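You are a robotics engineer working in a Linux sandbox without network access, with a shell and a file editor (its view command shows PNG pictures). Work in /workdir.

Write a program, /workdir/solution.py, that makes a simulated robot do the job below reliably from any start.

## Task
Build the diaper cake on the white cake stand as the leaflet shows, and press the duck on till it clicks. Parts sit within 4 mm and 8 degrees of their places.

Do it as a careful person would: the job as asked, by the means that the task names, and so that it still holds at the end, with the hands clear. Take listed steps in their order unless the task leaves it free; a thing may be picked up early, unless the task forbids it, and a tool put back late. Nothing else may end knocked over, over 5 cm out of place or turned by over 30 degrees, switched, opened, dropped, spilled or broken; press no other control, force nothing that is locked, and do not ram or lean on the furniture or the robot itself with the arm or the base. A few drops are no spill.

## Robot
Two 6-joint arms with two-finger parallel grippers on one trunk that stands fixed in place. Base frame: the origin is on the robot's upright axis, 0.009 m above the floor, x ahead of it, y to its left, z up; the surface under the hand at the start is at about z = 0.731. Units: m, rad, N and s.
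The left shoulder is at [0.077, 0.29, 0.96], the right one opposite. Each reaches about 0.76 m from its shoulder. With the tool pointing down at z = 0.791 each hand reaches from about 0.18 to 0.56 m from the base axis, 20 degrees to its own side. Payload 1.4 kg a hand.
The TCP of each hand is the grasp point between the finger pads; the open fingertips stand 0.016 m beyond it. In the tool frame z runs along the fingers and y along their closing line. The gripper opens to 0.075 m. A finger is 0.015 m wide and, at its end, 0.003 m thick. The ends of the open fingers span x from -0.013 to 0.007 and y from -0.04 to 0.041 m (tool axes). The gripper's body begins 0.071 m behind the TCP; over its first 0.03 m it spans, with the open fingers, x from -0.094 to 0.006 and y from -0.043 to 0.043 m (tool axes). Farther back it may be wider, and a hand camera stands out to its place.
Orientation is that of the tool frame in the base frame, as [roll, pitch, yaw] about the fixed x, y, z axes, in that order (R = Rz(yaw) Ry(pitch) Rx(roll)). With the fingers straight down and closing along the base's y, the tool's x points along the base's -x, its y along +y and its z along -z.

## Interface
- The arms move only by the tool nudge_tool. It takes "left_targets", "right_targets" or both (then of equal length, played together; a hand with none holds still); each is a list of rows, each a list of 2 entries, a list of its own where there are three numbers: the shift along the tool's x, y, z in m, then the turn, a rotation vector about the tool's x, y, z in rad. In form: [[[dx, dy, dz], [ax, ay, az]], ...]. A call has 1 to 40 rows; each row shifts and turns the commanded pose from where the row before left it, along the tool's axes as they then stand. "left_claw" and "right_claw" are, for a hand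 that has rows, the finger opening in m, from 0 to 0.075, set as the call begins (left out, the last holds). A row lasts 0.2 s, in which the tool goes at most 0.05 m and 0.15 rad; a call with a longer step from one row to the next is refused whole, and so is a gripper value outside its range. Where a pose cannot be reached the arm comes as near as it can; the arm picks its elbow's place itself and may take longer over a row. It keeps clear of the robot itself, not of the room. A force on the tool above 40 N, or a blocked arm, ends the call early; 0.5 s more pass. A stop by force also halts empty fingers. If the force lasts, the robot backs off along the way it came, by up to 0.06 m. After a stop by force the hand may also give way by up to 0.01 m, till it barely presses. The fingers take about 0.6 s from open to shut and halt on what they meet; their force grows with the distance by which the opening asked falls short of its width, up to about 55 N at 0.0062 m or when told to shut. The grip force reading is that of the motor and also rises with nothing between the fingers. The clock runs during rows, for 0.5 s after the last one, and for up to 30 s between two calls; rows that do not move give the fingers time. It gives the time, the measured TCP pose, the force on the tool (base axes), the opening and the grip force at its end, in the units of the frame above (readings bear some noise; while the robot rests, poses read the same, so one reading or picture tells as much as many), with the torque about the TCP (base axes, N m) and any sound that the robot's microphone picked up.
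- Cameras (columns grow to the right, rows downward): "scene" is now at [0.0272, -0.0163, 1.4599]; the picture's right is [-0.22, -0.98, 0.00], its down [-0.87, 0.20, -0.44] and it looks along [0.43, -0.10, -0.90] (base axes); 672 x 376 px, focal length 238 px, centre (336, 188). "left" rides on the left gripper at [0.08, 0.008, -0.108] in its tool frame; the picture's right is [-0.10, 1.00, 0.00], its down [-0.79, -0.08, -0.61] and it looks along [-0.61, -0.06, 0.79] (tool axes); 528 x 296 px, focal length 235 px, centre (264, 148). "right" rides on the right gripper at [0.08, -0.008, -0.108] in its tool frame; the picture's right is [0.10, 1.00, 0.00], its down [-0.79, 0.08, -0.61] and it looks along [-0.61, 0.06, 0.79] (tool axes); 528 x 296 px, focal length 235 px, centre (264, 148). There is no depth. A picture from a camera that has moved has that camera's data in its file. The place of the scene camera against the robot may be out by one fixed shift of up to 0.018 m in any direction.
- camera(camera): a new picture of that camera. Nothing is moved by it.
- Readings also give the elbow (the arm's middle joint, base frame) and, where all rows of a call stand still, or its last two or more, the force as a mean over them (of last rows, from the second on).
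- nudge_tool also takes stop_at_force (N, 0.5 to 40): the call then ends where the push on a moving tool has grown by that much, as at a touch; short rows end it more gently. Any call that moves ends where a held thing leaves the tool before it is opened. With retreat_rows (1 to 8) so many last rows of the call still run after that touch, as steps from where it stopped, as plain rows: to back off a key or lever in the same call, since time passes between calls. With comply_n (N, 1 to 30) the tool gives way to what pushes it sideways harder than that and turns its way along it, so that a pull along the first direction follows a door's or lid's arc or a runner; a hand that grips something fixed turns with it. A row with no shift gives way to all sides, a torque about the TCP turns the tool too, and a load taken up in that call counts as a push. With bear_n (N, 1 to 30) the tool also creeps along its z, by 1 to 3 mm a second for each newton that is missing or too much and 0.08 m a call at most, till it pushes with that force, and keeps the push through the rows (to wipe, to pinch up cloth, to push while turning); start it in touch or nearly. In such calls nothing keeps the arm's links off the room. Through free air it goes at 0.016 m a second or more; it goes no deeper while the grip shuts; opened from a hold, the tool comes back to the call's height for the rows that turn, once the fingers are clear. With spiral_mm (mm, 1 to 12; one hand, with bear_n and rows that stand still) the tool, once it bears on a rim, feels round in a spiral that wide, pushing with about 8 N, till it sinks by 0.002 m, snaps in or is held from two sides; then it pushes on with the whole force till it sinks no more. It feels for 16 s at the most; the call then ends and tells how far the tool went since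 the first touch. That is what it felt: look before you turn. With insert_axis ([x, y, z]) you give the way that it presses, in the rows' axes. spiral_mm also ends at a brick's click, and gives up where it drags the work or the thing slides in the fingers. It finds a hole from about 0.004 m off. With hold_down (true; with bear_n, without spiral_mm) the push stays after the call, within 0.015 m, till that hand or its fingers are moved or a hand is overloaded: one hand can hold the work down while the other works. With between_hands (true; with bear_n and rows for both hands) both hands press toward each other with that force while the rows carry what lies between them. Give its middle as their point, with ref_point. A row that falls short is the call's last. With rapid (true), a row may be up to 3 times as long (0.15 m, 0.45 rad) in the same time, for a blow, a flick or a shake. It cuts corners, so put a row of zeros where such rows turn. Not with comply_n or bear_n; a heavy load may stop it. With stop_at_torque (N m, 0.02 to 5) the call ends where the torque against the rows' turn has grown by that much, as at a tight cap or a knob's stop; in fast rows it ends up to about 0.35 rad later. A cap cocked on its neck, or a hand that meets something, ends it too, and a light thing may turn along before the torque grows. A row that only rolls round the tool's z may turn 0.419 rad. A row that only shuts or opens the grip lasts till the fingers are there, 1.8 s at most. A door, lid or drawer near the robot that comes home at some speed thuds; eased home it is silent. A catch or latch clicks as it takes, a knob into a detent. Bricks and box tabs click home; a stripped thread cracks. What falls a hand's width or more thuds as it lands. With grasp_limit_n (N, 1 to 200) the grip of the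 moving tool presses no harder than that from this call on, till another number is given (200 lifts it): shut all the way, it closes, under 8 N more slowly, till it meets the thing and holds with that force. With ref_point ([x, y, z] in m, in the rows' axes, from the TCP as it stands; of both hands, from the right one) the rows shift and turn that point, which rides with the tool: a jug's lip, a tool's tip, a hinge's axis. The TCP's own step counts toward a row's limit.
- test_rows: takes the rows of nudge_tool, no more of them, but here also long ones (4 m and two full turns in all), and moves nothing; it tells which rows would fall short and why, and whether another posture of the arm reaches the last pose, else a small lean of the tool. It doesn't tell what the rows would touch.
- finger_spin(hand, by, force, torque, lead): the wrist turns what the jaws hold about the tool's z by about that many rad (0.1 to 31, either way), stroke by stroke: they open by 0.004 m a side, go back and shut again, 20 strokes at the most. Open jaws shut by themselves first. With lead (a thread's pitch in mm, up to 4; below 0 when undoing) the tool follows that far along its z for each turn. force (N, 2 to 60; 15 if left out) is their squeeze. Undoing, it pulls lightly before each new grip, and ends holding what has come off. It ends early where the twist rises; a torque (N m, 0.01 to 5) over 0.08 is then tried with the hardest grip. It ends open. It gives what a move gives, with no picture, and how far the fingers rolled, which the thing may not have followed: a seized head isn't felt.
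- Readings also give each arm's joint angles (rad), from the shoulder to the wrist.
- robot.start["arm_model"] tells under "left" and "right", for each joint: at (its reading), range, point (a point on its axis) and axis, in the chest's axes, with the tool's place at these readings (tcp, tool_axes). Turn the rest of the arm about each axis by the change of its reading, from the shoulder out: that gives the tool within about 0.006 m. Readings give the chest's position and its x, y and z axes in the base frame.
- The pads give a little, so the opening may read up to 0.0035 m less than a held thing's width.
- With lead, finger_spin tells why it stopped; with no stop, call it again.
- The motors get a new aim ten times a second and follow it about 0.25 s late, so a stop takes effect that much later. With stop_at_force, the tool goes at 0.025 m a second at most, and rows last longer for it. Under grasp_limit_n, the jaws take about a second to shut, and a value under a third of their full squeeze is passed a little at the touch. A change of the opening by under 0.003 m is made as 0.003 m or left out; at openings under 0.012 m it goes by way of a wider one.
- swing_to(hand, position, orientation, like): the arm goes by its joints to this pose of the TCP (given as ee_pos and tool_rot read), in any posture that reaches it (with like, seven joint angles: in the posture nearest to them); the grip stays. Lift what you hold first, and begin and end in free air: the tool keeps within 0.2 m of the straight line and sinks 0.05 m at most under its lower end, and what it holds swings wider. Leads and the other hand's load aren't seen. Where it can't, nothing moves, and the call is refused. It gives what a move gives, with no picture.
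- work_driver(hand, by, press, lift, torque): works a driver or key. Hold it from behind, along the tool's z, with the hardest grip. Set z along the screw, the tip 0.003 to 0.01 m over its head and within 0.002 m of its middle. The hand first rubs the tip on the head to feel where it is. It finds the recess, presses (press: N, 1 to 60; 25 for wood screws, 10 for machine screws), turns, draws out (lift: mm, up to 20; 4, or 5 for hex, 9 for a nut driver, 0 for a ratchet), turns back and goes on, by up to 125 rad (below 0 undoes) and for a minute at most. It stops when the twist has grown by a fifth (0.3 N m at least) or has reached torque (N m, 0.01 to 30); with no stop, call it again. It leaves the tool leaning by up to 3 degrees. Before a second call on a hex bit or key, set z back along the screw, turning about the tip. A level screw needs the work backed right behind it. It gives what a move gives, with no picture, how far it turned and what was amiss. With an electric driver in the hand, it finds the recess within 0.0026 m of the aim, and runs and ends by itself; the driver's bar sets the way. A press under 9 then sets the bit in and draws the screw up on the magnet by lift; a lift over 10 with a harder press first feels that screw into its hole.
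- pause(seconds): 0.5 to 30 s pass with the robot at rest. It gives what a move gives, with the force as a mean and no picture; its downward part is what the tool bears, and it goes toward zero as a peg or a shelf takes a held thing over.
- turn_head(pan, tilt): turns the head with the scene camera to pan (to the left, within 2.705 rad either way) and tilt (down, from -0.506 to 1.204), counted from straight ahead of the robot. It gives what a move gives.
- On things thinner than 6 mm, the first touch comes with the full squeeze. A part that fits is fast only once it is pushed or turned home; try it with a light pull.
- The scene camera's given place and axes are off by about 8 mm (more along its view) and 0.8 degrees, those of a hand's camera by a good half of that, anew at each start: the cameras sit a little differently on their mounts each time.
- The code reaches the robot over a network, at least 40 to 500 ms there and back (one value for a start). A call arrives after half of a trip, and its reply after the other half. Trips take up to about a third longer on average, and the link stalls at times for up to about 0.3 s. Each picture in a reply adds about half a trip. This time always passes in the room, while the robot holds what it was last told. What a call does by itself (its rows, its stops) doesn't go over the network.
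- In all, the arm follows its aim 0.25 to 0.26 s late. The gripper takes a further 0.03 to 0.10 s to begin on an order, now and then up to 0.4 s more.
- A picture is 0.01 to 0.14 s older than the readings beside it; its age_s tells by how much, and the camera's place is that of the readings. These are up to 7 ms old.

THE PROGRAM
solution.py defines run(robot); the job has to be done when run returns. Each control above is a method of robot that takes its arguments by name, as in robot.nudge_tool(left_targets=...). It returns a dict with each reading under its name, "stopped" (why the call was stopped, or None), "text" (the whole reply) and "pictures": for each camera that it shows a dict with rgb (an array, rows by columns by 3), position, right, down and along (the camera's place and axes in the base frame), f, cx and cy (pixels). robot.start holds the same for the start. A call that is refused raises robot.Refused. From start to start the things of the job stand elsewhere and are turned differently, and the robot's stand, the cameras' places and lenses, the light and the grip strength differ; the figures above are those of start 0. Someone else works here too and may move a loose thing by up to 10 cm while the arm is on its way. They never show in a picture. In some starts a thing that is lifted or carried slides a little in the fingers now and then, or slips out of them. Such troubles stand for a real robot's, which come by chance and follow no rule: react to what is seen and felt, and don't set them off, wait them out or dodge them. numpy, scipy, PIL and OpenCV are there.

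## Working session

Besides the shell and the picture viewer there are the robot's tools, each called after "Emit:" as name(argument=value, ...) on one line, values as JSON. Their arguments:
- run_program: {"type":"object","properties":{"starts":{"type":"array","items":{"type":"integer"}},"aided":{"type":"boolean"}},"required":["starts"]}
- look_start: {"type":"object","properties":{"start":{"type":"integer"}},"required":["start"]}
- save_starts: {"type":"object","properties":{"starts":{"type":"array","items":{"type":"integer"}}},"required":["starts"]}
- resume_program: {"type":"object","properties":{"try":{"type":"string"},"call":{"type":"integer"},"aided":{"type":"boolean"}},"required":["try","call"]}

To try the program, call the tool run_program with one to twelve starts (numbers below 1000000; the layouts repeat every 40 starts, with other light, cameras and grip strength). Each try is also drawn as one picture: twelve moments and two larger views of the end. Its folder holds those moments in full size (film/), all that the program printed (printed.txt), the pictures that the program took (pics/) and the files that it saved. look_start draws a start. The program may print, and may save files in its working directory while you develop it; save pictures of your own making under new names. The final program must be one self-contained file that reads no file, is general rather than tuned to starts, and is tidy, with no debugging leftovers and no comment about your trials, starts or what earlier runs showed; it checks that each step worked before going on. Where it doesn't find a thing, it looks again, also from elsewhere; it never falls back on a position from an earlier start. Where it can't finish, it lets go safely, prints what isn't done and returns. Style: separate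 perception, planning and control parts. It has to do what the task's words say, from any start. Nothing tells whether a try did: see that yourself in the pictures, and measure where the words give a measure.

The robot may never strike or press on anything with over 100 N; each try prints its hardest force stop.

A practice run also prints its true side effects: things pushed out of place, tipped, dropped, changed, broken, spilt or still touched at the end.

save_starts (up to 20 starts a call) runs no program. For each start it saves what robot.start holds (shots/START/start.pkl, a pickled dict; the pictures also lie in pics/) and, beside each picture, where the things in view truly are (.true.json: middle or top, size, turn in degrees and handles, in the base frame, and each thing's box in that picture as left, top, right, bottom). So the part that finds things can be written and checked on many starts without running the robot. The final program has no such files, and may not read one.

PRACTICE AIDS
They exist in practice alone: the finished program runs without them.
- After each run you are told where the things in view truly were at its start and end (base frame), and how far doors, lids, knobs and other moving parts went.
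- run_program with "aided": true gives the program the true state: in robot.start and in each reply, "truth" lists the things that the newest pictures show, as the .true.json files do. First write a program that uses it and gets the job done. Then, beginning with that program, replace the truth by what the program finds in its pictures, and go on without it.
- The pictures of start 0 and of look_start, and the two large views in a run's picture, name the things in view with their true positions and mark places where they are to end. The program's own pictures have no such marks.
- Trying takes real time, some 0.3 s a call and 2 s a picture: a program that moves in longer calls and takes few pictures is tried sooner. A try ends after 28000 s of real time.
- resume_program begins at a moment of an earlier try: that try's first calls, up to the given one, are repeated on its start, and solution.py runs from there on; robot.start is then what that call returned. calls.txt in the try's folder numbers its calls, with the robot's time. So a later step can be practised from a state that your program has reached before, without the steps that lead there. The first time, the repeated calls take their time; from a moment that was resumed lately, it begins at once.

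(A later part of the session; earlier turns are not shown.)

```bash
cd /workdir && cat src/p3_plan.py
```

```text
# ======================================================================================
# Planning: clearances, paths, viewpoints, grasps and the order of moves
# ======================================================================================

TURNS = round_angles(36)  # the ways round in which grasps and set-downs are tried
TRAVEL_MARGIN = 0.022
TRAVEL_FLOOR = 0.088  # no loose thing on the table is taller


def park_joints(side):
    return np.array([1.05 * SIDES[side], -.4, 1.9, 1.1, 0, 0])


def part_balls(kind):
    """A carried part as balls in its own frame."""
    if kind in RINGS:
        rim = np.vstack([circle(kind.radius - .006, z, round_angles(24)) for z in (.008, .036)])
        floor = np.vstack([circle(radius, .008, round_angles(12)) for radius in (.02, .038)])
        centres = np.vstack([rim, floor])
        return np.c_[centres, np.full(len(centres), .01)]
    if kind is DUCK:
        return np.array([[0, 0, .011, .016], [0, 0, .038, .033]])
    return ball_row((0, 0, .017), (0, 0, .068), .023, 4)


class Space:
    """The room that one arm has, as things stand."""

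    def __init__(self, world, model, without=(), with_other_arm=False, with_load=False):
        self.model, self.room = model, world.room
        self.shapes = [(part.kind, part.pose) for part in world.parts
                       if part not in without and part.holder is not model]
        self.other = np.zeros((0, 4))
        if with_other_arm:
            self.other = coarse_balls(next(arm for arm in world.arms.values() if arm is not model))
        self.load = [np.c_[carry(part.local, balls[:, :3]), balls[:, 3]] for part in world.parts
                     if with_load and part.holder is model for balls in [part_balls(part.kind)]]

    def balls(self, joints, gap):
        hand = np.vstack(hand_pieces(self.model.gap if gap is None else gap))
        hand[:, 3] += np.interp(hand[:, Z], (-.07, -.005), (.003, 0))  # less sure away from the tips
        groups = list(LINK_BALLS.items()) + [(6, np.vstack([hand] + self.load))]
        frames = self.model.frames(joints).astype(np.float32)
        return (np.hstack([carry(frames[:, i], balls[:, :3].astype(np.float32)) for i, balls in groups]),
                np.concatenate([balls[:, 3] for _, balls in groups]).astype(np.float32))

    def clearance(self, joints, gap=None, floor=0.0, enough=0.04):
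        """The least distance between the arm and anything else, for each row of joint angles."""
        if len(joints) > 1500:
            return np.concatenate([self.clearance(half, gap, floor, enough) for half in np.array_split(joints, 2)])
        centres, radii = self.balls(joints, gap)
        least = np.minimum((np.minimum(centres[..., Z] - floor, self.room.distance(centres) - .004) - radii).min(1), enough)
        low, high = (centres - radii[:, None]).min(1), (centres + radii[:, None]).max(1)
        hand = slice(sum(map(len, LINK_BALLS.values())), None)
        near = np.flatnonzero(centres[:, hand, X].min(1) < .24)
        if len(near):
            upper_arm = carry(inverse(self.model.frames(joints[near])[:, 1]), centres[near, hand])
            upper_arm[..., Z] -= upper_arm[..., Z].clip(0, LINKS[1, Z, 3])
            own = np.minimum(body_distance(centres[near, hand]), length(upper_arm) - .05) - radii[hand]
            least[near] = np.minimum(least[near], np.maximum(own, .004 + own / 5).min(1))  # it has room to spare
        fore = slice(len(LINK_BALLS[1]), hand.start)
        least = np.minimum(least, (body_distance(centres[:, fore]) - radii[fore] - .005).min(1))
        for kind, pose in self.shapes:
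            corners = carry(pose, grid([-1, 1], [-1, 1], [0, 1]) * [kind.radius, kind.radius, kind.height])
            near = np.flatnonzero((np.maximum(corners.min(0) - high, low - corners.max(0)) < least[:, None]).all(1))
            if len(near):
                local = carry(inverse(pose).astype(np.float32), centres[near])
                least[near] = np.minimum(least[near], (kind.distance(local) - radii).min(1))
        for ball in self.other.astype(np.float32):
            near = np.flatnonzero((np.maximum(ball[:3] - high, low - ball[:3]) < least[:, None] + ball[3]).all(1))
            if len(near):
                least[near] = np.minimum(least[near], (length(centres[near] - ball[:3]) - radii).min(1) - ball[3])
        return np.where(joint_room(joints) > -.04, least, -1)

    def way_out(self, joints):
        """Short straight moves from a tight place to where the arm can travel. A load is taken away
        from the table's edge before it is lifted high."""
        steps = np.vstack([[0, 0, .03], circle(.018, .026, round_angles(8)), circle(.022, .004, round_angles(8))])
        path = [joints]
        for _ in range(12):
            here, above_floor = (self.clearance(path[-1][None], floor=floor)[0] for floor in (0, TRAVEL_FLOOR))
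            if above_floor >= TRAVEL_MARGIN:
                break
            tools = shift(*steps.T) @ self.model.frames(path[-1])[6]
            ends = self.model.solve(tools)
            middles, clear = self.clearance((ends + path[-1]) / 2), self.clearance(ends)
            safe = (joint_room(ends) > 0) & (np.minimum(middles, clear) > min(here - .0007, .012))
            if not safe.any():
                break
            brink = np.maximum(.14 - self.room.inland[self.room.cells(tools[:, :3, 3])[:2]], 0) * (len(path) < 6)
            gain = clear + 2 * self.clearance(ends, floor=TRAVEL_FLOOR) + .3 * steps[:, Z] - 20 * len(self.load) * brink ** 2
            path.append(ends[np.where(safe, gain, -9).argmax()])
        return path

    def path(self, goal):
        """Corners of a free path from where the arm is to the goal, or None."""
        if self.clearance(goal[None])[0] < -.002:
            return None
        first, last = self.way_out(self.model.joints), self.way_out(goal)
        ends = np.array([first[-1], last[-1]])
        floor = min(TRAVEL_FLOOR, min(self.clearance(ends, floor=1.0)) + 1.0 - TRAVEL_MARGIN)
        margin = min(TRAVEL_MARGIN, min(self.clearance(ends, floor=floor))) - .003
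        if margin < .002:
            return None

        def free(a, b):
            count = int(abs(a - b) @ [.6, .6, .45, .3, .2, .1] / .02) + 2
            return self.clearance(np.linspace(a, b, count), floor=floor, enough=.03).min() >= margin

        if free(*ends):
            return first[1:] + last[::-1]
        random = np.random.default_rng(0)
        mix = random.dirichlet([1, 1, .6], 240) @ np.vstack([ends, np.r_[ends[:, 0].mean(), -.3, 1.4, 1, 0, 0]])
        nodes = mix + random.normal(size=mix.shape) * random.uniform(.05, .45, (len(mix), 1))
        nodes = np.vstack([ends, nodes[(joint_room(nodes) > .05) & (self.clearance(nodes, floor=floor) > .03)]])
        costs = length((nodes[:, None] - nodes) * [1, 1, .8, .5, .4, .25]) + .1
        costs[0, 1] = costs[1, 0] = 0
        checked = set()
        for _ in range(400):
            before = csgraph.dijkstra(costs, indices=1, return_predecessors=True)[1]
            if before[0] < 0:
                break
            route = [0]
            while route[-1] != 1:
                route.append(before[route[-1]])
            for a, b in zip(route, route[1:]):
                if (a, b) not in checked and not free(nodes[a], nodes[b]):
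                    costs[a, b] = costs[b, a] = 0
                    break
                checked.add((a, b))
            else:
                return first[1:] + list(nodes[route[1:-1]]) + last[::-1]
        return None

    def rate(self, tools, gap, tightest=0.001):
        """The cost of passing through the tool poses along the first axis; infinite if it can't be."""
        joints = self.model.solve(tools)
        room = joint_room(joints).min(0)
        able = room > .015
        clear = np.full(room.shape, -1.0)
        clear[able] = 0.012
        for stage in joints[::-1]:
            if able.any():
                clear[able] = np.minimum(clear[able], self.clearance(stage[able], gap, enough=.012))
                able &= clear > tightest
        cost = (2 * np.exp(-abs(room) / .12) + 8 * np.exp(-abs(room) / .03) + 4 * np.exp(-abs(clear - tightest) / .003)
                + .12 * np.sum(joints[-1][..., 4:] ** 2, -1)
                + sum(3 * np.exp(-(length(joints[-1] - setback) / .3) ** 2) for setback in self.model.setbacks))
        return np.where(able, cost, np.inf)


def coarse_balls(model, joints=None):
    """An arm as a few large balls in the world."""
    frames = model.frames(model.joints if joints is None else joints)
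    hand = np.array([[-.01, -.03, -.01, .034], [-.01, .03, -.01, .034], [-.02, 0, -.065, .07],
                     [-.06, 0, -.08, .062], [.07, 0, -.118, .036], [-.044, 0, -.165, .055]])
    return np.vstack([np.c_[carry(frames[i], balls[:, :3]), balls[:, 3] + .012]
                      for i, balls in [(6, hand)] + list(LINK_BALLS.items())])


def viewpoints(world, model, target, side=None, height=50 * DEG, distance=0.24, work=()):
    """Joint angles, best first, from which the hand camera sees the target point. side is the wanted
    compass direction from the target; work, tool poses of the other arm to see past and keep off."""
    target = np.asarray(target)
    compass, slope, far, aside, over = grid(round_angles(24), np.arange(3, 90, 12) * DEG, np.arange(.17, .5, .05),
                                            [-.4, 0, .4], [.1, .3]).T
    eyes = target + circle(far * np.cos(slope), far * np.sin(slope), compass)
    level = np.arctan2(-model.mount[X, Z], model.mount[Z, Z])
    tools = (shift(*eyes.T) @ pointing(compass + np.pi + aside / np.maximum(np.cos(slope), .3), np.pi / 2 - slope + over - level)
             @ shift(*-model.mount[:3, 3]))
    joints = model.solve(tools)
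    cost = (((slope - height) / .4) ** 2 + (np.log(far / distance) / .35) ** 2 + abs(aside) * np.where(over < .2, 8, 2.5)
            + np.exp(-joint_room(joints) / .15) + .12 * length(joints - model.joints))
    if side is not None:
        cost += (wrap(compass - side) / .5) ** 2
    order = np.flatnonzero(joint_room(joints) > .04)
    space = Space(world, model, with_load=True)
    worker = next(arm for arm in world.arms.values() if arm is not model)
    for tool in work:
        space.other = np.vstack([space.other, coarse_balls(worker, worker.solve(tool))])
        balls, sights = np.vstack(worker.pieces(worker.solve(tool))), (eyes[order] - target) / far[order, None]
        along = np.clip(sights @ (balls[:, :3] - target).T, .005, far[order, None])
        beside = length(target + along[..., None] * sights[:, None] - balls[:, :3]) - balls[:, 3]
        cost[order] += 6 * np.clip(1 - beside / (.008 + .12 * along), 0, 1).max(1)
    order = order[np.argsort(cost[order])]
    for batch in np.array_split(order, len(order) // 100 + 1):
        yield from joints[batch][space.clearance(joints[batch], WIDE_OPEN, TRAVEL_FLOOR) > .03]


def bite(pitch, depth):
    """Tool pose, from the top of an upright thing, with the fingertips that far down it and centred."""
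    corners = np.array([[.0072, 0, -.055], [.0072, 0, .014], [.0045, 0, .016], [-.009, 0, .0134], [-.057, 0, -.044]])
    rim = carry(pointing(0, pitch), np.vstack([np.linspace(a, b, 80) for a, b in zip(corners, corners[1:])]))
    height = -depth - rim[:, Z].min()
    sunk = rim[rim[:, Z] + height < 0, X]
    return shift(-(sunk.min() + sunk.max()) / 2, 0, height) @ pointing(0, pitch)


def pinch(pitch):
    """Tool pose that has the middle of the pads at the origin."""
    return pointing(0, pitch) @ shift(.003, 0, -.007)


class Grip:
    """The grasps of a kind of part: tool poses in its frame and their costs, by family and way round."""

    def __init__(self, families, ways, width, opening, force, held):
        self.tools = turn(Z, TURNS) @ np.array([tool for tool, _ in families])[:, None]
        self.costs = np.array([cost for _, cost in families])[:, None] + np.where(ways, 0, np.inf)
        self.width, self.opening, self.force = width, opening, force
        self.held = held  # the least and the most that the opening reads with the part held


def make_grip(kind):
    if kind in ROLLS:
        families = [(shift(z=kind.height) @ tool, cost + .6 * pitch ** 2) for pitch in np.array([0, 15, 30, 45, 57, 67, 74]) * DEG
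                    for tool, cost in ((shift(z=-.013) @ pinch(pitch), 0), (bite(pitch, .013), 1))]
        return Grip(families, TURNS >= 0, 2 * ROLL_RADIUS, .068, 15, (.025, .047))
    if kind in RINGS:
        wall = shift(kind.tubes[-1][0] - .0014, 0, kind.height - .013)
        families = [(wall @ turn(Z, way) @ shift(.0055 * np.tan(pitch)) @ pinch(pitch), pitch ** 2)
                    for pitch in np.array([0, 15, 30, 42, 52, 60]) * DEG for way in (-90 * DEG, 90 * DEG)]
        return Grip(families, abs(wrap(TURNS - BOW)) * kind.radius > .045, .005, .03, 25, (.001, .014))
    # The duck is held by chest and rump, with the finger's edge just under its tail.
    under_tail = {-150: .001, -135: .002, -120: .001, -105: 0, -90: 0, -75: 0, -60: .001, 70: -.011, 80: -.0095, 90: -.008,
                  100: -.0065, 110: -.0055, 120: -.005, 130: -.0045, 140: -.0045, 150: -.004, 160: -.004}
    families = [(shift(z=.03) @ turn(Z, -90 * DEG) @ pointing(0, pitch * DEG) @ shift(-contact, 0, -.0065),
                 (abs(contact + .003) / .0065) ** 4) for pitch, contact in under_tail.items()]
    # Held by head and socket, it can only be turned round on the table.
    families += [(inverse(DUCK_LYING) @ shift(.008, -.001, .016) @ turn(Z, way) @ pinch(pitch), 2)
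                 for pitch in np.array([0, 20, 35, 42, 48]) * DEG for way in np.array([-5, 10, 25, 175, 190, 205]) * DEG]
    return Grip(families + [(mirrored(tool), cost) for tool, cost in families], TURNS == 0, .066, WIDE_OPEN, 20, (.03, .072))


def resting(part):
    """How a part is set down on the table."""
    if part.kind is not DUCK:
        return np.eye(4)
    left_side_up = (-part.local[Z, Y] if part.holder else part.pose[Z, Y]) > -.2
    return DUCK_LYING if left_side_up else mirrored(DUCK_LYING)


GRIPS = {kind: make_grip(kind) for kind in KINDS if kind is not STAND}
SET_DOWN_COST, HOPELESS = 6, 100
ALLOWED_SHIFT, ALLOWED_TURN = 0.004, 8 * DEG
DUCK_SEAT = 0.2002  # where the duck rests on the peg; it clicks home a millimetre lower
# Where the fingers lack room, a roll is let go higher up and leaning outward: poses in its seat, and costs.
RELEASES = [(shift(z=drop + .012) @ turn(Y, lean * DEG) @ shift(z=-.012), cost)
            for drop, lean, cost in ((.001, 0, 0), (.0015, 2, .5), (.005, 3, 1.5), (.012, 4, 3.5), (.015, 0, 4.5))]


class Seat:
    """A place for a part, on the table or in the stand's frame, and the way into it."""

    def __init__(self, kind, pose, approach=(0, 0, .04), hover=0.012, stand=None, precision=0.004):
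        self.kind, self.local, self.stand = kind, pose, stand
        self.approach, self.hover, self.precision = np.array(approach), hover, precision
        self.home = self

    def turned(self, rotation):
        """The same place with the part facing another way."""
        seat = copy.copy(self)
        seat.local = self.local @ rotation
        return seat

    @property
    def pose(self):
        return self.local if self.stand is None else self.stand.pose @ self.local

    def misfit(self, part):
        """How far the part is from here, as a share of what the task allows."""
        off = inverse(self.pose) @ part.pose
        angle = np.arccos(min(off[Z, Z], 1)) if self.kind in ROLLS else length(rotation_vector(off))
        middle = np.array([[0, 0, self.kind.height / 2]])
        return max(length(carry(off, middle) - middle)[0] / ALLOWED_SHIFT, angle / ALLOWED_TURN)

    def rate(self, space, tools, tightest=0.001):
        """The cost of setting a part down here with these tool poses in its frame, by way of release."""
        releases = RELEASES if self.kind in ROLLS and self.stand else RELEASES[:1]
        gap, hover = GRIPS[self.kind].width + .006, np.array([0, 0, self.hover])
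        way_in = [shift(*offset) @ self.pose @ tools for offset in (self.approach, (self.approach + hover) / 2, hover, hover / 2)]
        above = space.rate(np.array(way_in if self.stand else way_in[:1]), gap, tightest)
        costs = np.full((len(releases),) + above.shape, np.inf)
        able = np.isfinite(above)
        for cost, (release, extra) in zip(costs, releases):
            down = space.rate((self.pose @ release @ tools[able])[None], gap, tightest)
            cost[able] = np.maximum(above[able], down) + extra
            able &= cost > above + extra + .5
        return costs

    def grasp_costs(self, space):
        """The cost of setting a part down here, for each of its kind's grasps."""
        costs = self.rate(space, GRIPS[self.kind].tools).min(0)
        return np.broadcast_to(costs.min(1, keepdims=True), costs.shape) if self.kind in ROLLS else costs


def cake_seats(stand, phase):
    """The leaflet's places, step by step, with the whole cake turned by phase on the round stand."""
    def on_axis(kind, z, hover):
        return [Seat(kind, shift(z=z) @ turn(Z, phase), (0, 0, PEG_TOP + .022 - z), hover, stand, .0006)]

    def in_ring(kind, z, radius, first):
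        return [Seat(kind, turn(Z, angle) @ shift(radius, 0, z), circle(.02, .06, angle), .053, stand, .001)
                for angle in phase + first + round_angles(kind.count)]

    tier = DISC_TOP + ROLL_HEIGHT
    return {BAND: on_axis(BAND, PLATE_TOP, .016), DIAPER: in_ring(DIAPER, DISC_TOP, .0497, 90 * DEG),
            TIER: on_axis(TIER, tier, PEG_TOP + .005 - tier), TERRY: in_ring(TERRY, tier + TIER_FLOOR, .031, 45 * DEG),
            DUCK: on_axis(DUCK, DUCK_SEAT, PEG_TOP + .005 - DUCK_SEAT)}


def ring_order(world, seats):
    """The cost and the best order of the free seats of a ring of rolls: those set first hinder the hand."""
    kind, count, foot = seats[0].kind, len(seats), shift(*seats[0].stand.pose[:3, 3])
    wall = (BAND, foot @ shift(z=PLATE_TOP)) if kind is DIAPER else (TIER, foot @ shift(z=DISC_TOP + ROLL_HEIGHT))
    loose = np.array([part.middle for part in world.of(kind) if not part.seat] or [world.stand.middle])
    free = frozenset(i for i in range(count) if all(part.seat is not seats[i] for part in world.parts))

    @functools.lru_cache(None)
    def grasp_costs(i, *taken):
        costs = []
        for model in world.arms.values():
            space = Space(world, model)
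            space.shapes = [(STAND, foot), wall] + [(kind, seats[j].pose) for j in taken]
            beyond = np.mean(length(loose - model.shoulder[:3, 3]) > .68)
            costs.append(seats[i].rate(space, GRIPS[kind].tools).min(0) + GRIPS[kind].costs + SET_DOWN_COST * beyond ** 3)
        return np.array(costs)

    @functools.lru_cache(None)
    def best(left):
        """The cost and the order of filling these seats when all others are taken."""
        options = []
        for i in left:
            here = np.max([grasp_costs(i, j) for j in range(count) if j not in left] or [grasp_costs(i)], 0).min()
            cost, order = best(left - {i})
            options.append((min(here, HOPELESS) + cost, (i,) + order))
        return min(options, default=(0, ()))

    return best(free)


def pre_grasp(tools):
    """Where the open hand waits and looks before it goes to these grasps."""
    return shift(z=.04) @ tools @ shift(z=-.018)


def opening_for(part):
    grip = GRIPS[part.kind]
    return min(grip.opening, grip.width + .009) if part.seat else grip.opening


BLADE = np.array([.0072, 0, -.002])  # the point on the shut fingers' edge that presses the duck
PRESSES = (shift(-.0115, 0, .0456) @ turn(Z, np.add.outer([-90, 90], np.arange(-20, 21, 10)).ravel() * DEG)
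           @ pointing(0, np.array([[84], [90], [96]]) * DEG) @ shift(*-BLADE)).reshape(-1, 4, 4)


def plan_press(world, pose):
    """The cost, the arm and the tool pose in the duck's frame for pressing on the duck's back."""
    tools = pose @ PRESSES
    costs = np.array([Space(world, model, without=world.of(DUCK)).rate(np.array([shift(z=.035) @ tools, tools]), 0, .002)
                      for model in world.arms.values()]) + 10 * PRESSES[:, X, Z] ** 2 + 30 * PRESSES[:, Z, Z] ** 2
    arm, best = np.unravel_index(costs.argmin(), costs.shape)
    return costs.min(), list(world.arms)[arm], PRESSES[best]


def plan_rake(world, part):
    """The cost, the arm, the first tool pose and the stroke for drawing a far part nearer with the
    shut fingertips, which reach into a ring and over anything else."""
    model = min(world.arms.values(), key=lambda model: length(part.middle - model.shoulder[:3, 3]))
    away = part.middle - model.shoulder[:3, 3]
    first = .02 - part.kind.radius if part.kind in RINGS else .004
    out, z, pitch, roll = grid(first + np.arange(0, .041, .005), np.arange(.02, .051, .002),
                               np.arange(40, 86, 4) * DEG, np.array([0, -50, 50, -90, 90]) * DEG).T
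    tools = (shift(*part.middle[:2]) @ turn(Z, heading(away)) @ shift(out, 0, z) @ pointing(0, pitch)
             @ turn(Z, roll) @ shift(z=-.016))
    stroke = circle(-.08, 0, heading(away))
    costs = (Space(world, model).rate(np.array([shift(z=.04) @ tools, tools]), 0) + 400 * z + 2 * pitch
             + Space(world, model, without=[part]).rate(np.array([shift(*stroke / 2) @ tools, shift(*stroke) @ tools]), 0))
    costs += np.inf if length(away[:2]) < .55 else -100 * out * (part.kind not in RINGS)
    return costs.min(), model.side, tools[costs.argmin()], stroke


class Transfers:
    """The ways to bring a part to a seat, if need be by setting it down and taking it anew."""

    def __init__(self, world, part, without=()):
        self.world, self.part, self.grip = world, part, GRIPS[part.kind]
        self.spaces = [Space(world, model, without=[part, *without]) for model in world.arms.values()]
        tools = part.pose @ self.grip.tools
        self.take = np.array([space.rate(np.array([pre_grasp(tools), tools]), opening_for(part), .0015)
                              for space in self.spaces]) + self.grip.costs + 20 * tools[..., Z, Y] ** 2

    def free_spots(self):
        """Places on the table, spread over the arms' easy reach, with room for the part."""
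        room, kind = self.world.room, self.part.kind
        clear = room.free - .01
        for other, pose in self.spaces[0].shapes:
            middle = (pose @ shift(z=other.height / 2))[:2, 3]
            clear = np.minimum(clear, length(room.spots - middle) - (other.radius if pose[Z, Z] > .9 else other.size))
        spots, clear = room.spots[clear > kind.radius + .025], clear[clear > kind.radius + .025]
        chosen = [] if self.part.seat or self.part.holder else [self.part.middle[:2]]
        for wish in grid([.27, .38, .49], [0, -.12, .12, -.25, .25, -.4, .4]) if len(spots) else []:
            spot = spots[np.argmin(length(spots - wish) - 2 * np.minimum(clear - kind.radius, .07))]
            if all(length(spot - other) > .05 for other in chosen):
                chosen.append(spot)
        return chosen

    def turned_seats(self, seat, rest):
        """The seat in all its turns, and what each grasp of each arm costs there."""
        tools = turn(Z, TURNS) @ rest @ self.grip.tools[:, :1]
        way_in = seat.pose @ np.array([pre_grasp(tools), tools])
        costs = np.array([np.maximum(seat.rate(space, tools)[0], space.rate(way_in, self.grip.opening, .003))
                          for space in self.spaces])
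        if self.part.kind in ROLLS:
            return [(seat, costs.min(-1, keepdims=True))]
        return [(seat.turned(turn(Z, yaw) @ rest), np.roll(costs, -k, -1)) for k, yaw in enumerate(TURNS)]

    def table_stops(self):
        return [stop for spot in self.free_spots()
                for stop in self.turned_seats(Seat(self.part.kind, shift(*spot)), resting(self.part))]

    def plan(self, goals, directly=False):
        """The whole cost of the best way to one of these seats, and its first move: arm, grasp and seat."""
        leave = np.array([[seat.grasp_costs(space) for space in self.spaces] for seat in goals])
        targets, leave, stops = np.array(goals)[leave.argmin(0)], leave.min(0), []
        if not directly and (self.take + leave).min() > self.take.min() + leave.min() + SET_DOWN_COST:
            stops += self.table_stops
            if goals[0].stand and self.part.kind not in ROLLS:
                stops += [(seat, costs + SET_DOWN_COST) for seat, costs in self.turned_seats(goals[0], np.eye(4))]
        seats, costs = np.array([seat for seat, _ in stops]), np.array([costs for _, costs in stops])
        for _ in range(3 if stops else 0):
            onward = costs + (costs + self.grip.costs + leave).min((1, 2, 3), keepdims=True) + SET_DOWN_COST
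            targets = np.where(onward.min(0) < leave, seats[onward.argmin(0)], targets)
            leave = np.minimum(leave, onward.min(0))
        best = np.unravel_index((self.take + leave).argmin(), leave.shape)
        return (self.take + leave)[best], self.spaces[best[0]].model.side, self.grip.tools[best[1:]], targets[best]


def choose_phase(world):
    """The turn of the whole cake at and near which its parts are easiest to set."""
    band = Transfers(world, world.of(BAND)[0])
    duck = Transfers(world, world.of(DUCK)[0], [part for part in world.parts if part is not world.stand])
    if not np.isfinite(duck.take).any():  # it will be drawn nearer
        duck.take = np.min([duck.take] + [costs for _, costs in duck.table_stops], 0) + duck.grip.costs

    def cost(kind, phase):
        seats = cake_seats(world.stand, phase)[kind]
        if kind in ROLLS:
            return ring_order(world, seats)[0]
        if kind is BAND:
            return .2 * min(band.plan(seats)[0], HOPELESS)
        return 3 * min(duck.plan(seats)[0] + plan_press(world, seats[0].pose)[0], HOPELESS)

    phases, costs = round_angles(360), 0
    for kind, count in ((BAND, 36), (DIAPER, 10), (TERRY, 5), (DUCK, 36)):
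        samples = round_angles(count) / kind.count
        costs += np.interp(phases, samples, [cost(kind, each) for each in samples], period=2 * np.pi / kind.count)
    return phases[ndimage.gaussian_filter1d(costs, 3, mode='wrap').argmin()]
```

```bash
cd /workdir && cat src/p5_job.py
```

```text
# ======================================================================================
# The job
# ======================================================================================

IN_HAND = np.array([.0008, .0005, .0008, .015, .015, .015])  # how a part shifts as the fingers shut
MOST_SETBACKS = 14


class Builder:
    def __init__(self, robot):
        self.world = World(robot)
        self.arms = {side: Arm(self.world, side) for side in SIDES}
        self.seats, self.finished = None, []

    def other(self, arm):
        return next(other for other in self.arms.values() if other is not arm)

    # ---- Getting to know the scene ----

    def measure_hands(self):
        """Finds each hand camera's mount from pictures of the fingers, shut and open."""
        for side, arm in self.arms.items():
            arm.follow([[arm.model.joints[0], .1, 1.6, 1.3, 0, 0]], claw=0, rest=3)
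            shots = [(self.world.picture(side), arm.model.gap)]
            arm.send([], claw=WIDE_OPEN, rest=4)
            arm.model.mount = fit_mount(arm.model.mount, shots + [(self.world.picture(side), arm.model.gap)])
            arm.follow([park_joints(side)])

    def calibrate(self, arm):
        """Finds the arm's errors from two looks at the table."""
        swing, sign = heading(self.world.stand.middle - arm.model.shoulder[:3, 3]), SIDES[arm.side]
        for joints in ([swing + sign * .25, .1, 1.55, 1.45, 0, 0], [swing + sign * .7, .3, 1.4, 1.45, 0, sign * 1.1]):
            arm.check(arm.follow([joints], rest=1))
            self.world.look(arm.side)
        arm.park()

    def view_from(self, arm, target, **wishes):
        """Brings the arm's camera to look at the target. Tells whether that could be done."""
        return any(arm.travel(joints, claw=WIDE_OPEN, rest=1)
                   for joints in itertools.islice(viewpoints(self.world, arm.model, target, **wishes), 4))

    def park(self):
        for arm in sorted(self.arms.values(), key=lambda arm: -arm.model.tool[Z, 3]):
            try:
                arm.park()
            except Failed:
                self.other(arm).park()
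                arm.glide(shift(z=.04) @ arm.model.tool, free=False)
                arm.park()

    def take_stock(self):
        """Clears and empties the hands, and finds everything on the table anew."""
        world = self.world
        if world.room:
            self.park()
        hunches = world.survey()
        for arm in self.arms.values():
            if arm.load:
                self.set_aside(arm, arm.load)
                arm.park()
            if not arm.model.calibrated and world.stand in world.parts:
                self.calibrate(arm)
        for x, y in hunches + list(grid([.58, .33], [-.48, -.16, .16, .48])):
            if world.missing:
                arm = self.arms['left' if y > 0 else 'right']
                self.other(arm).park()
                if self.view_from(arm, (x, y, 0), height=75 * DEG, distance=.32):
                    world.search(world.look(arm.side))
        if world.stand in world.missing:
            raise Failed('the cake stand is not to be seen')

    def look_at(self, part, side, height):
        """A close view of the part from about this compass direction and elevation, or None."""
        eye = part.middle + circle(.15, 0, side)
        arm = min(self.arms.values(), key=lambda arm: length(eye - arm.model.shoulder[:3, 3]))
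        self.other(arm).park()
        if self.view_from(arm, part.middle + circle(.4 * part.kind.radius, 0, side), side=side, height=height, distance=.21):
            return self.confirm(arm.side, part)
        return None

    def find_bow(self, ring):
        """Looks down on a ring from several sides until its bow stands out. A bow that is not
        seen at all is taken to be on the far side."""
        world, evidence = self.world, np.zeros(len(BOW_TURNS))
        bows = heading(ring.pose[:3, X]) + BOW + BOW_TURNS
        near = heading(-ring.middle)
        belief = -(wrap(BOW_TURNS) / (2 * DEG)).clip(-7, 7) ** 2 if ring.oriented else -3 * np.cos(bows - near)
        for blind, aside in np.array([(60, 10), (-60, 70), (0, -15), (130, -70), (-130, 30), (180, 90)]) * DEG:
            side, bow = near + blind, bows[(evidence + belief).argmax()]
            if ring.oriented or evidence.max() > 12:
                side = bow + np.copysign(1, wrap(near - bow)) * aside
            view = self.look_at(ring, side, 45 * DEG)
            if view:
                evidence += bow_evidence(view, (ring.kind, ring.pose), world.shapes())
            rivals = abs(wrap(BOW_TURNS - BOW_TURNS[evidence.argmax()])) > 4.5 * DEG
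            if evidence.max() > max(60, evidence[rivals].max() + 20):
                break
        best = (np.maximum(evidence, 0) + belief).argmax()
        ring.anchor = ring.anchor @ turn(Z, BOW_TURNS[best])
        ring.oriented |= evidence[best] > 25

    def confirm(self, camera, part):
        """Looks, and makes sure that this part and all others in sight are still where they were."""
        view = self.world.look(camera, part)
        gone = self.world.gone(view)
        edges, share = view.support[part]
        if camera != 'scene' and edges > 40 and share < .3:
            gone.append(part)
        for each in gone:
            each.lose()
        if gone:
            raise Failed(f'the {gone[0].kind.name} is no longer where it was')
        return view

    def choose_seats(self):
        world, stand = self.world, self.world.stand
        for kind in (BAND, DUCK):
            if not world.of(kind):
                raise Failed(f'the {kind.name} is not to be seen')
        self.inspect(world.of(BAND)[0])
        stand.anchor = shift(*stand.anchor[:3, 3])
        self.seats = cake_seats(stand, choose_phase(world))

    # ---- Moving one part ----

    def pick(self, arm, part, grasp):
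        """Grips and lifts the part. Tells whether it is seen to be firmly held."""
        world, grip, opening = self.world, GRIPS[part.kind], opening_for(part)
        self.other(arm).park()
        if not arm.travel(arm.model.solve(pre_grasp(part.pose @ grasp)), claw=opening if part.seat else WIDE_OPEN, rest=1):
            arm.model.setbacks.append(arm.model.solve(part.pose @ grasp))
            raise Failed(f'there is no way to the {part.kind.name}')
        part.loosen(part.doubt / 10)
        for camera in ('scene', arm.side):
            self.confirm(camera, part)
        tool = arm.model.nearest(part.pose @ grasp, (0, 0, .007))
        arm.glide(shift(z=.028) @ tool, claw=opening)
        arm.settle(shift(z=.028) @ tool, .15 * (opening - grip.width))
        if arm.lower(shift(z=.028) @ tool, .028) > .007:
            raise arm.setback(f'the fingers did not get round the {part.kind.name}')
        if not part.seat:
            arm.settle(tool, .0015, upright_weight=1)
        arm.grip(0, grip.force)
        if not grip.held[0] < arm.model.gap < grip.held[1]:
            arm.grip(opening)
            raise arm.setback(f'the {part.kind.name} is not between the fingers')
        local, seat = inverse(arm.model.tool) @ part.pose, part.seat
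        centred = arm.model.tool @ shift(y=-(local @ grasp)[Y, 3]) @ local
        part.put(centred, all_ways(.002, .08) if part.kind is DUCK else IN_HAND, arm.model)
        if part.kind in RINGS:  # it swings round till its wall lies flat on the pads
            part.loosen(all_ways(0, .06))
        part.seat, part.lost_at, part.inspected = None, None, False
        arm.glide(shift(z=max(.03, seat.approach[Z] if seat else 0)) @ arm.model.tool, free=False)
        edges, share = world.look(arm.side, part).support[part]
        return (edges < 30 or share > .55) and arm.miss(part.pose @ grasp)[Z] < .007

    def release_costs(self, arm, part, seat):
        """The turns about its axis that make no difference to the held part, and what setting it
        down costs by way of release and by turn."""
        spins = turn(Z, TURNS if part.kind in ROLLS else np.zeros(1))
        return spins, seat.rate(Space(self.world, arm.model), spins @ inverse(part.local), -.002)

    def transfer(self, arm, part, grasp, seat):
        """Takes the part to the seat, or puts it back at once if it does not lie well in the hand."""
        origin = part.seat or Seat(part.kind, part.pose)
        firm = self.pick(arm, part, grasp)
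        if origin.stand or firm and np.isfinite(self.release_costs(arm, part, seat)[1]).any():
            return self.place(arm, part, seat)
        arm.lower(arm.model.tool, (arm.model.tool - origin.pose @ grasp)[Z, 3])
        part.put(origin.pose, on_table(.004, .05))
        self.release(arm, part, origin, [arm.side])
        raise arm.setback(f'the {part.kind.name} did not lie well in the hand')

    def place(self, arm, part, seat):
        world, (spins, costs) = self.world, self.release_costs(arm, part, seat)
        if not np.isfinite(costs).any():
            raise arm.setback(f'the {part.kind.name} cannot be set down as it is held')
        release, spin = np.unravel_index(costs.argmin(), costs.shape)
        part.lost_at = seat.home if seat.stand else None

        def tool_at(*offset):
            pose = shift(*offset) @ seat.pose @ RELEASES[release][0] @ spins[spin]
            return arm.model.nearest(pose @ inverse(part.local), part.local[:3, 3])

        if not arm.travel(arm.model.solve(tool_at(*seat.approach)), rest=1):
            arm.model.setbacks.append(arm.model.solve(tool_at(0, 0, 0)))
            raise Failed(f'there is no way to the place of the {part.kind.name}')
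        cameras = [arm.side]
        if seat.stand:
            helper = self.other(arm)
            if part.kind is DUCK:
                wishes = dict(target=seat.pose[:3, 3] + [0, 0, .008], height=12 * DEG, distance=.2)
            else:
                wishes = dict(target=seat.pose[:3, 3] + [0, 0, min(seat.hover, .055) + .025], height=48 * DEG)
            helps = self.view_from(helper, work=[tool_at(*seat.approach), tool_at(0, 0, 0)], **wishes)
            cameras.append(helper.side if helps else 'scene')
            world.loosen_cake(.001)
            self.confirm('scene', world.stand)
        self.watch(part, cameras)
        try:
            self.insert(arm, part, seat, tool_at, cameras)
        except Slipped:
            part.put(seat.pose)
        except Failed:
            if not world.clicked:
                for offset in ((0, 0, seat.hover), seat.approach):
                    arm.glide(tool_at(*offset), free=False)
                raise
        self.release(arm, part, seat, cameras)

    def watch(self, part, cameras):
        part.loosen(IN_HAND / 2)
        for camera in cameras:
            self.world.look(camera, part)

    def insert(self, arm, part, seat, tool_at, cameras):
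        """Lowers the held part into its seat, and begins again if it catches or arrives askew."""
        pegged = part.kind in PEGGED
        for attempt in range(4):
            arm.glide(tool_at(0, 0, seat.hover), .012, rest=1)
            if seat.stand:
                self.watch(part, cameras)
            arm.settle(tool_at(0, 0, seat.hover), seat.precision, part.local[:3, 3])
            short = arm.lower(tool_at(0, 0, seat.hover), seat.hover)
            if not seat.stand:
                return
            if short > .003 and pegged and not self.world.clicked and arm.feel_round():
                height = part.pose[Z, 3] - seat.pose[Z, 3] + .004
                short = arm.lower(tool_at(0, 0, height), height)
            self.world.loosen_cake(.001 if short < .004 else .003, .0005)
            high = .006 + .003 * attempt if part.kind in ROLLS else .004
            if short < high or self.world.clicked:
                self.watch(part, cameras)
                off = arm.miss(tool_at(0, 0, 0), part.local[:3, 3])
                centred = pegged or length(off[:2]) < seat.precision + .001 * (1 + attempt)
                if off[Z] < high and centred or self.world.clicked:
                    return
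        raise arm.setback(f'the {part.kind.name} does not go down into its place')

    def release(self, arm, part, seat, cameras):
        """Opens the fingers as far as there is room, draws back and sees how the part has come to rest."""
        world, grip = self.world, GRIPS[part.kind]
        space = Space(world, arm.model, without=[part])
        way_up = arm.model.solve(shift(z=np.array([0, .015, .03])) @ arm.model.tool)
        spare = np.arange(.003, .0121, .001)
        room = np.array([space.clearance(way_up, grip.width + 2 * each).min() for each in spare])
        level = turn(Z, heading((part.pose @ inverse(seat.pose))[:3, X])) @ seat.pose
        part.seat = seat.home if seat.stand else None
        level[:3, 3] = np.r_[(seat if part.seat and part.kind in PEGGED else part).pose[:2, 3], seat.pose[Z, 3]]
        part.put(level)
        part.loosen(part.doubt / 5 + on_table(.001))
        part.placings += bool(seat.stand)
        arm.grip(grip.width + 2 * spare[np.argmax(np.minimum(spare, 2 * room + .002))])
        arm.glide(shift(z=.025) @ arm.model.tool, .004)
        arm.glide(pre_grasp(shift(z=-.025) @ arm.model.tool), rest=1)
        world.loosen_cake(.0005, .0005)
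        edges, shares = np.transpose([world.look(camera, part).support[part] for camera in cameras])
        if edges.sum() > 30 and (shares * (edges >= 10)).max() < .35:
            part.lose()
            raise Failed(f'the {part.kind.name} has not stayed as it was let go')

    def set_aside(self, arm, part):
        """Sets a held part down on a free spot of the table."""
        space, spots = Space(self.world, arm.model), Transfers(self.world, part).free_spots()
        if not spots:
            raise Failed(f'there is no room for the {part.kind.name} on the table')
        rests = turn(Z, TURNS) @ resting(part)
        costs = np.array([Seat(part.kind, shift(*spot)).rate(space, rests @ inverse(part.local), -.002)[0] for spot in spots])
        spot, way = np.unravel_index(costs.argmin(), costs.shape)
        self.place(arm, part, Seat(part.kind, shift(*spots[spot]) @ rests[way]))

    def draw_nearer(self, part):
        """Rakes a part that is too far to grasp toward the robot. Tells whether there was a way."""
        cost, side, tool, stroke = plan_rake(self.world, part)
        arm, middle = self.arms[side], part.middle
        self.other(arm).park()
        if not np.isfinite(cost) or not arm.travel(arm.model.solve(shift(z=.04) @ tool), claw=0, rest=1):
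            return False
        self.confirm(side, part)
        tool = shift(*part.middle - middle) @ tool
        arm.settle(shift(z=.04) @ tool, .002)
        low = shift(z=0 if part.kind in RINGS else -.018) @ tool
        arm.glide(low, .004, free=False)
        arm.glide(shift(*stroke) @ low, .003, start=low, free=False)
        arm.glide(shift(*-stroke / 8 + [0, 0, .05]) @ arm.model.tool, free=False)
        part.put(shift(*stroke / 2) @ part.pose)
        arm.park()
        part.lose()
        self.take_stock()
        return True

    def move(self, parts, seats):
        """Makes the first move of the best way of bringing one of the parts to one of the seats.
        Tells whether there was a way."""
        options = [Transfers(self.world, part) for part in parts]
        for directly in (len(parts) > 1, False):
            plans = [(*option.plan(seats, directly), option.part) for option in options]
            cost, side, grasp, target, part = min(plans, key=lambda plan: plan[0])
            if np.isfinite(cost):
                self.transfer(self.arms[side], part, grasp, target)
                return True
        return False

    # ---- The leaflet's steps ----

    def turn_round(self, ring):
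        """Brings a ring whose bow is hidden nearer, and turns it. Tells whether there was a way."""
        spots = sorted(Transfers(self.world, ring).free_spots(), key=lambda spot: length(spot - [.33, 0]))
        turns = turn(Z, heading(ring.pose[:3, X]) + np.array([90, 135, -135, -90]) * DEG)
        return bool(spots) and self.move([ring], [Seat(ring.kind, shift(*spot) @ each) for spot in spots[:3] for each in turns])

    def fill(self, kind, seats):
        """Fills the seats of one step, and sets anew what does not sit well."""
        world = self.world
        for count in range(4 * len(seats) + 10):
            if len(world.of(kind)) < kind.count and all(part.seat for part in world.of(kind)):
                self.take_stock()
            seated = [part for part in world.of(kind) if part.seat]
            loose = [part for part in world.of(kind) if not part.seat]
            for part in seated + loose:
                if not part.inspected:
                    self.inspect(part)
            if count < 2 and any(not part.oriented and self.turn_round(part) for part in loose):
                continue
            astray = [part for part in seated if part.seat.misfit(part) > min(.5 + .12 * part.placings, 1)]
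            if not world.clicked and any(self.move([part], [part.seat]) for part in astray):
                continue
            if len(seated) == len(seats):
                return
            if not loose:
                raise Failed(f'a {kind.name} is not to be seen')
            order = ring_order(world, seats)[1] if kind in ROLLS else [0]
            if not (any(self.move(loose, [seats[i]]) for i in order) or any(map(self.draw_nearer, loose))):
                raise Failed(f'no hand can bring the {kind.name} to its place')
        raise Failed(f'the {kind.name} does not stay in its place')

    def inspect(self, part):
        """Finds out which way a part faces, where that matters."""
        if part.kind in RINGS:
            self.find_bow(part)
        if part.kind is BAND and part.seat:
            self.follow_band(part)
        if part.kind is DUCK and part.seat:
            part.loosen(on_table(0, .12))
            for height, aside in ((50, 0), (70, 180)):
                side = heading(part.pose[:3, X]) + aside * DEG
                self.look_at(part, side, height * DEG)
        part.inspected = True

    def follow_band(self, band):
        """The stand is round, so the band's bow sets the cake's front: the plan is turned to it."""
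        stand, off = self.world.stand, heading((inverse(band.seat.pose) @ band.pose)[:3, X])
        if abs(off) < ALLOWED_TURN / 2:
            stand.anchor = stand.anchor @ turn(Z, off)

    def press_duck(self):
        """Lays the shut fingers across the duck's back and presses until it clicks."""
        world, duck = self.world, self.world.of(DUCK)[0]
        cost, side, press = plan_press(world, duck.pose)
        arm, helper = self.arms[side], self.other(self.arms[side])
        above = shift(z=.035) @ duck.pose @ press
        helper.park()
        if not np.isfinite(cost) or not arm.travel(arm.model.solve(above), rest=1):
            raise Failed('there is no way to press on the duck')
        arm.grip(0)
        helps = self.view_from(helper, duck.pose[:3, 3], height=25 * DEG, work=[above, duck.pose @ press])
        cameras = [side, helper.side if helps else 'scene']
        for camera in cameras:
            self.confirm(camera, duck)
        above = shift(z=.024) @ duck.pose @ press
        arm.glide(above)
        arm.settle(above, .001, BLADE)
        if arm.lower(above, .027) < .012:
            arm.push_down(BLADE, np.arange(5, 36, 3))
        arm.glide(shift(z=.035) @ arm.model.tool, free=False, rest=1)
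        world.loosen_cake(.002)
        duck.loosen([0, 0, .003, 0, 0, .05])
        if not world.clicked:
            for camera in cameras:
                self.confirm(camera, duck)
            raise arm.setback('the duck has not clicked')

    def work(self):
        """Goes on from wherever the job stands."""
        if not self.world.clicked:
            self.take_stock()
            if not self.seats:
                self.choose_seats()
            for kind, seats in self.seats.items():
                if kind not in self.finished or kind is DUCK:
                    self.fill(kind, seats)
                    self.finished.append(kind)
        if not self.world.clicked:
            self.press_duck()
        self.park()

    def let_go(self):
        """Sets down what the hands hold, if need be on whatever is below, and clears them."""
        for arm in self.arms.values():
            self.persist(lambda: arm.load and self.set_aside(arm, arm.load), 3)
            if arm.load:
                arm.lower(arm.model.tool, arm.load.pose[Z, 3])
                arm.load.lose()
                arm.grip(WIDE_OPEN)
        self.park()

    def undone(self):
        """What the cake still lacks."""
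        for kind in (BAND, DIAPER, TIER, TERRY, DUCK):
            placed = sum(bool(part.seat) and part.oriented and part.seat.misfit(part) <= 1 for part in self.world.of(kind))
            if placed < kind.count:
                yield f'{kind.name}: {kind.count - placed} of {kind.count} not in place'
        if not self.world.clicked:
            yield 'the duck has not clicked'

    def persist(self, action, tries):
        """Tries the action again after each setback. Tells whether it came to its end."""
        for _ in range(tries):
            try:
                action()
                return True
            except Exception as failure:  # a refused call, too: whatever it was, the scene is looked at anew
                print('Setback:', failure)
        return False

    def build(self):
        if not (self.persist(self.measure_hands, 2) and self.persist(self.work, MOST_SETBACKS)):
            self.persist(self.let_go, 3)
        undone = list(self.undone())
        print('Not done: ' + '; '.join(undone) if undone else 'The cake is built and the duck has clicked.')


def run(robot):
    Builder(robot).build()
```

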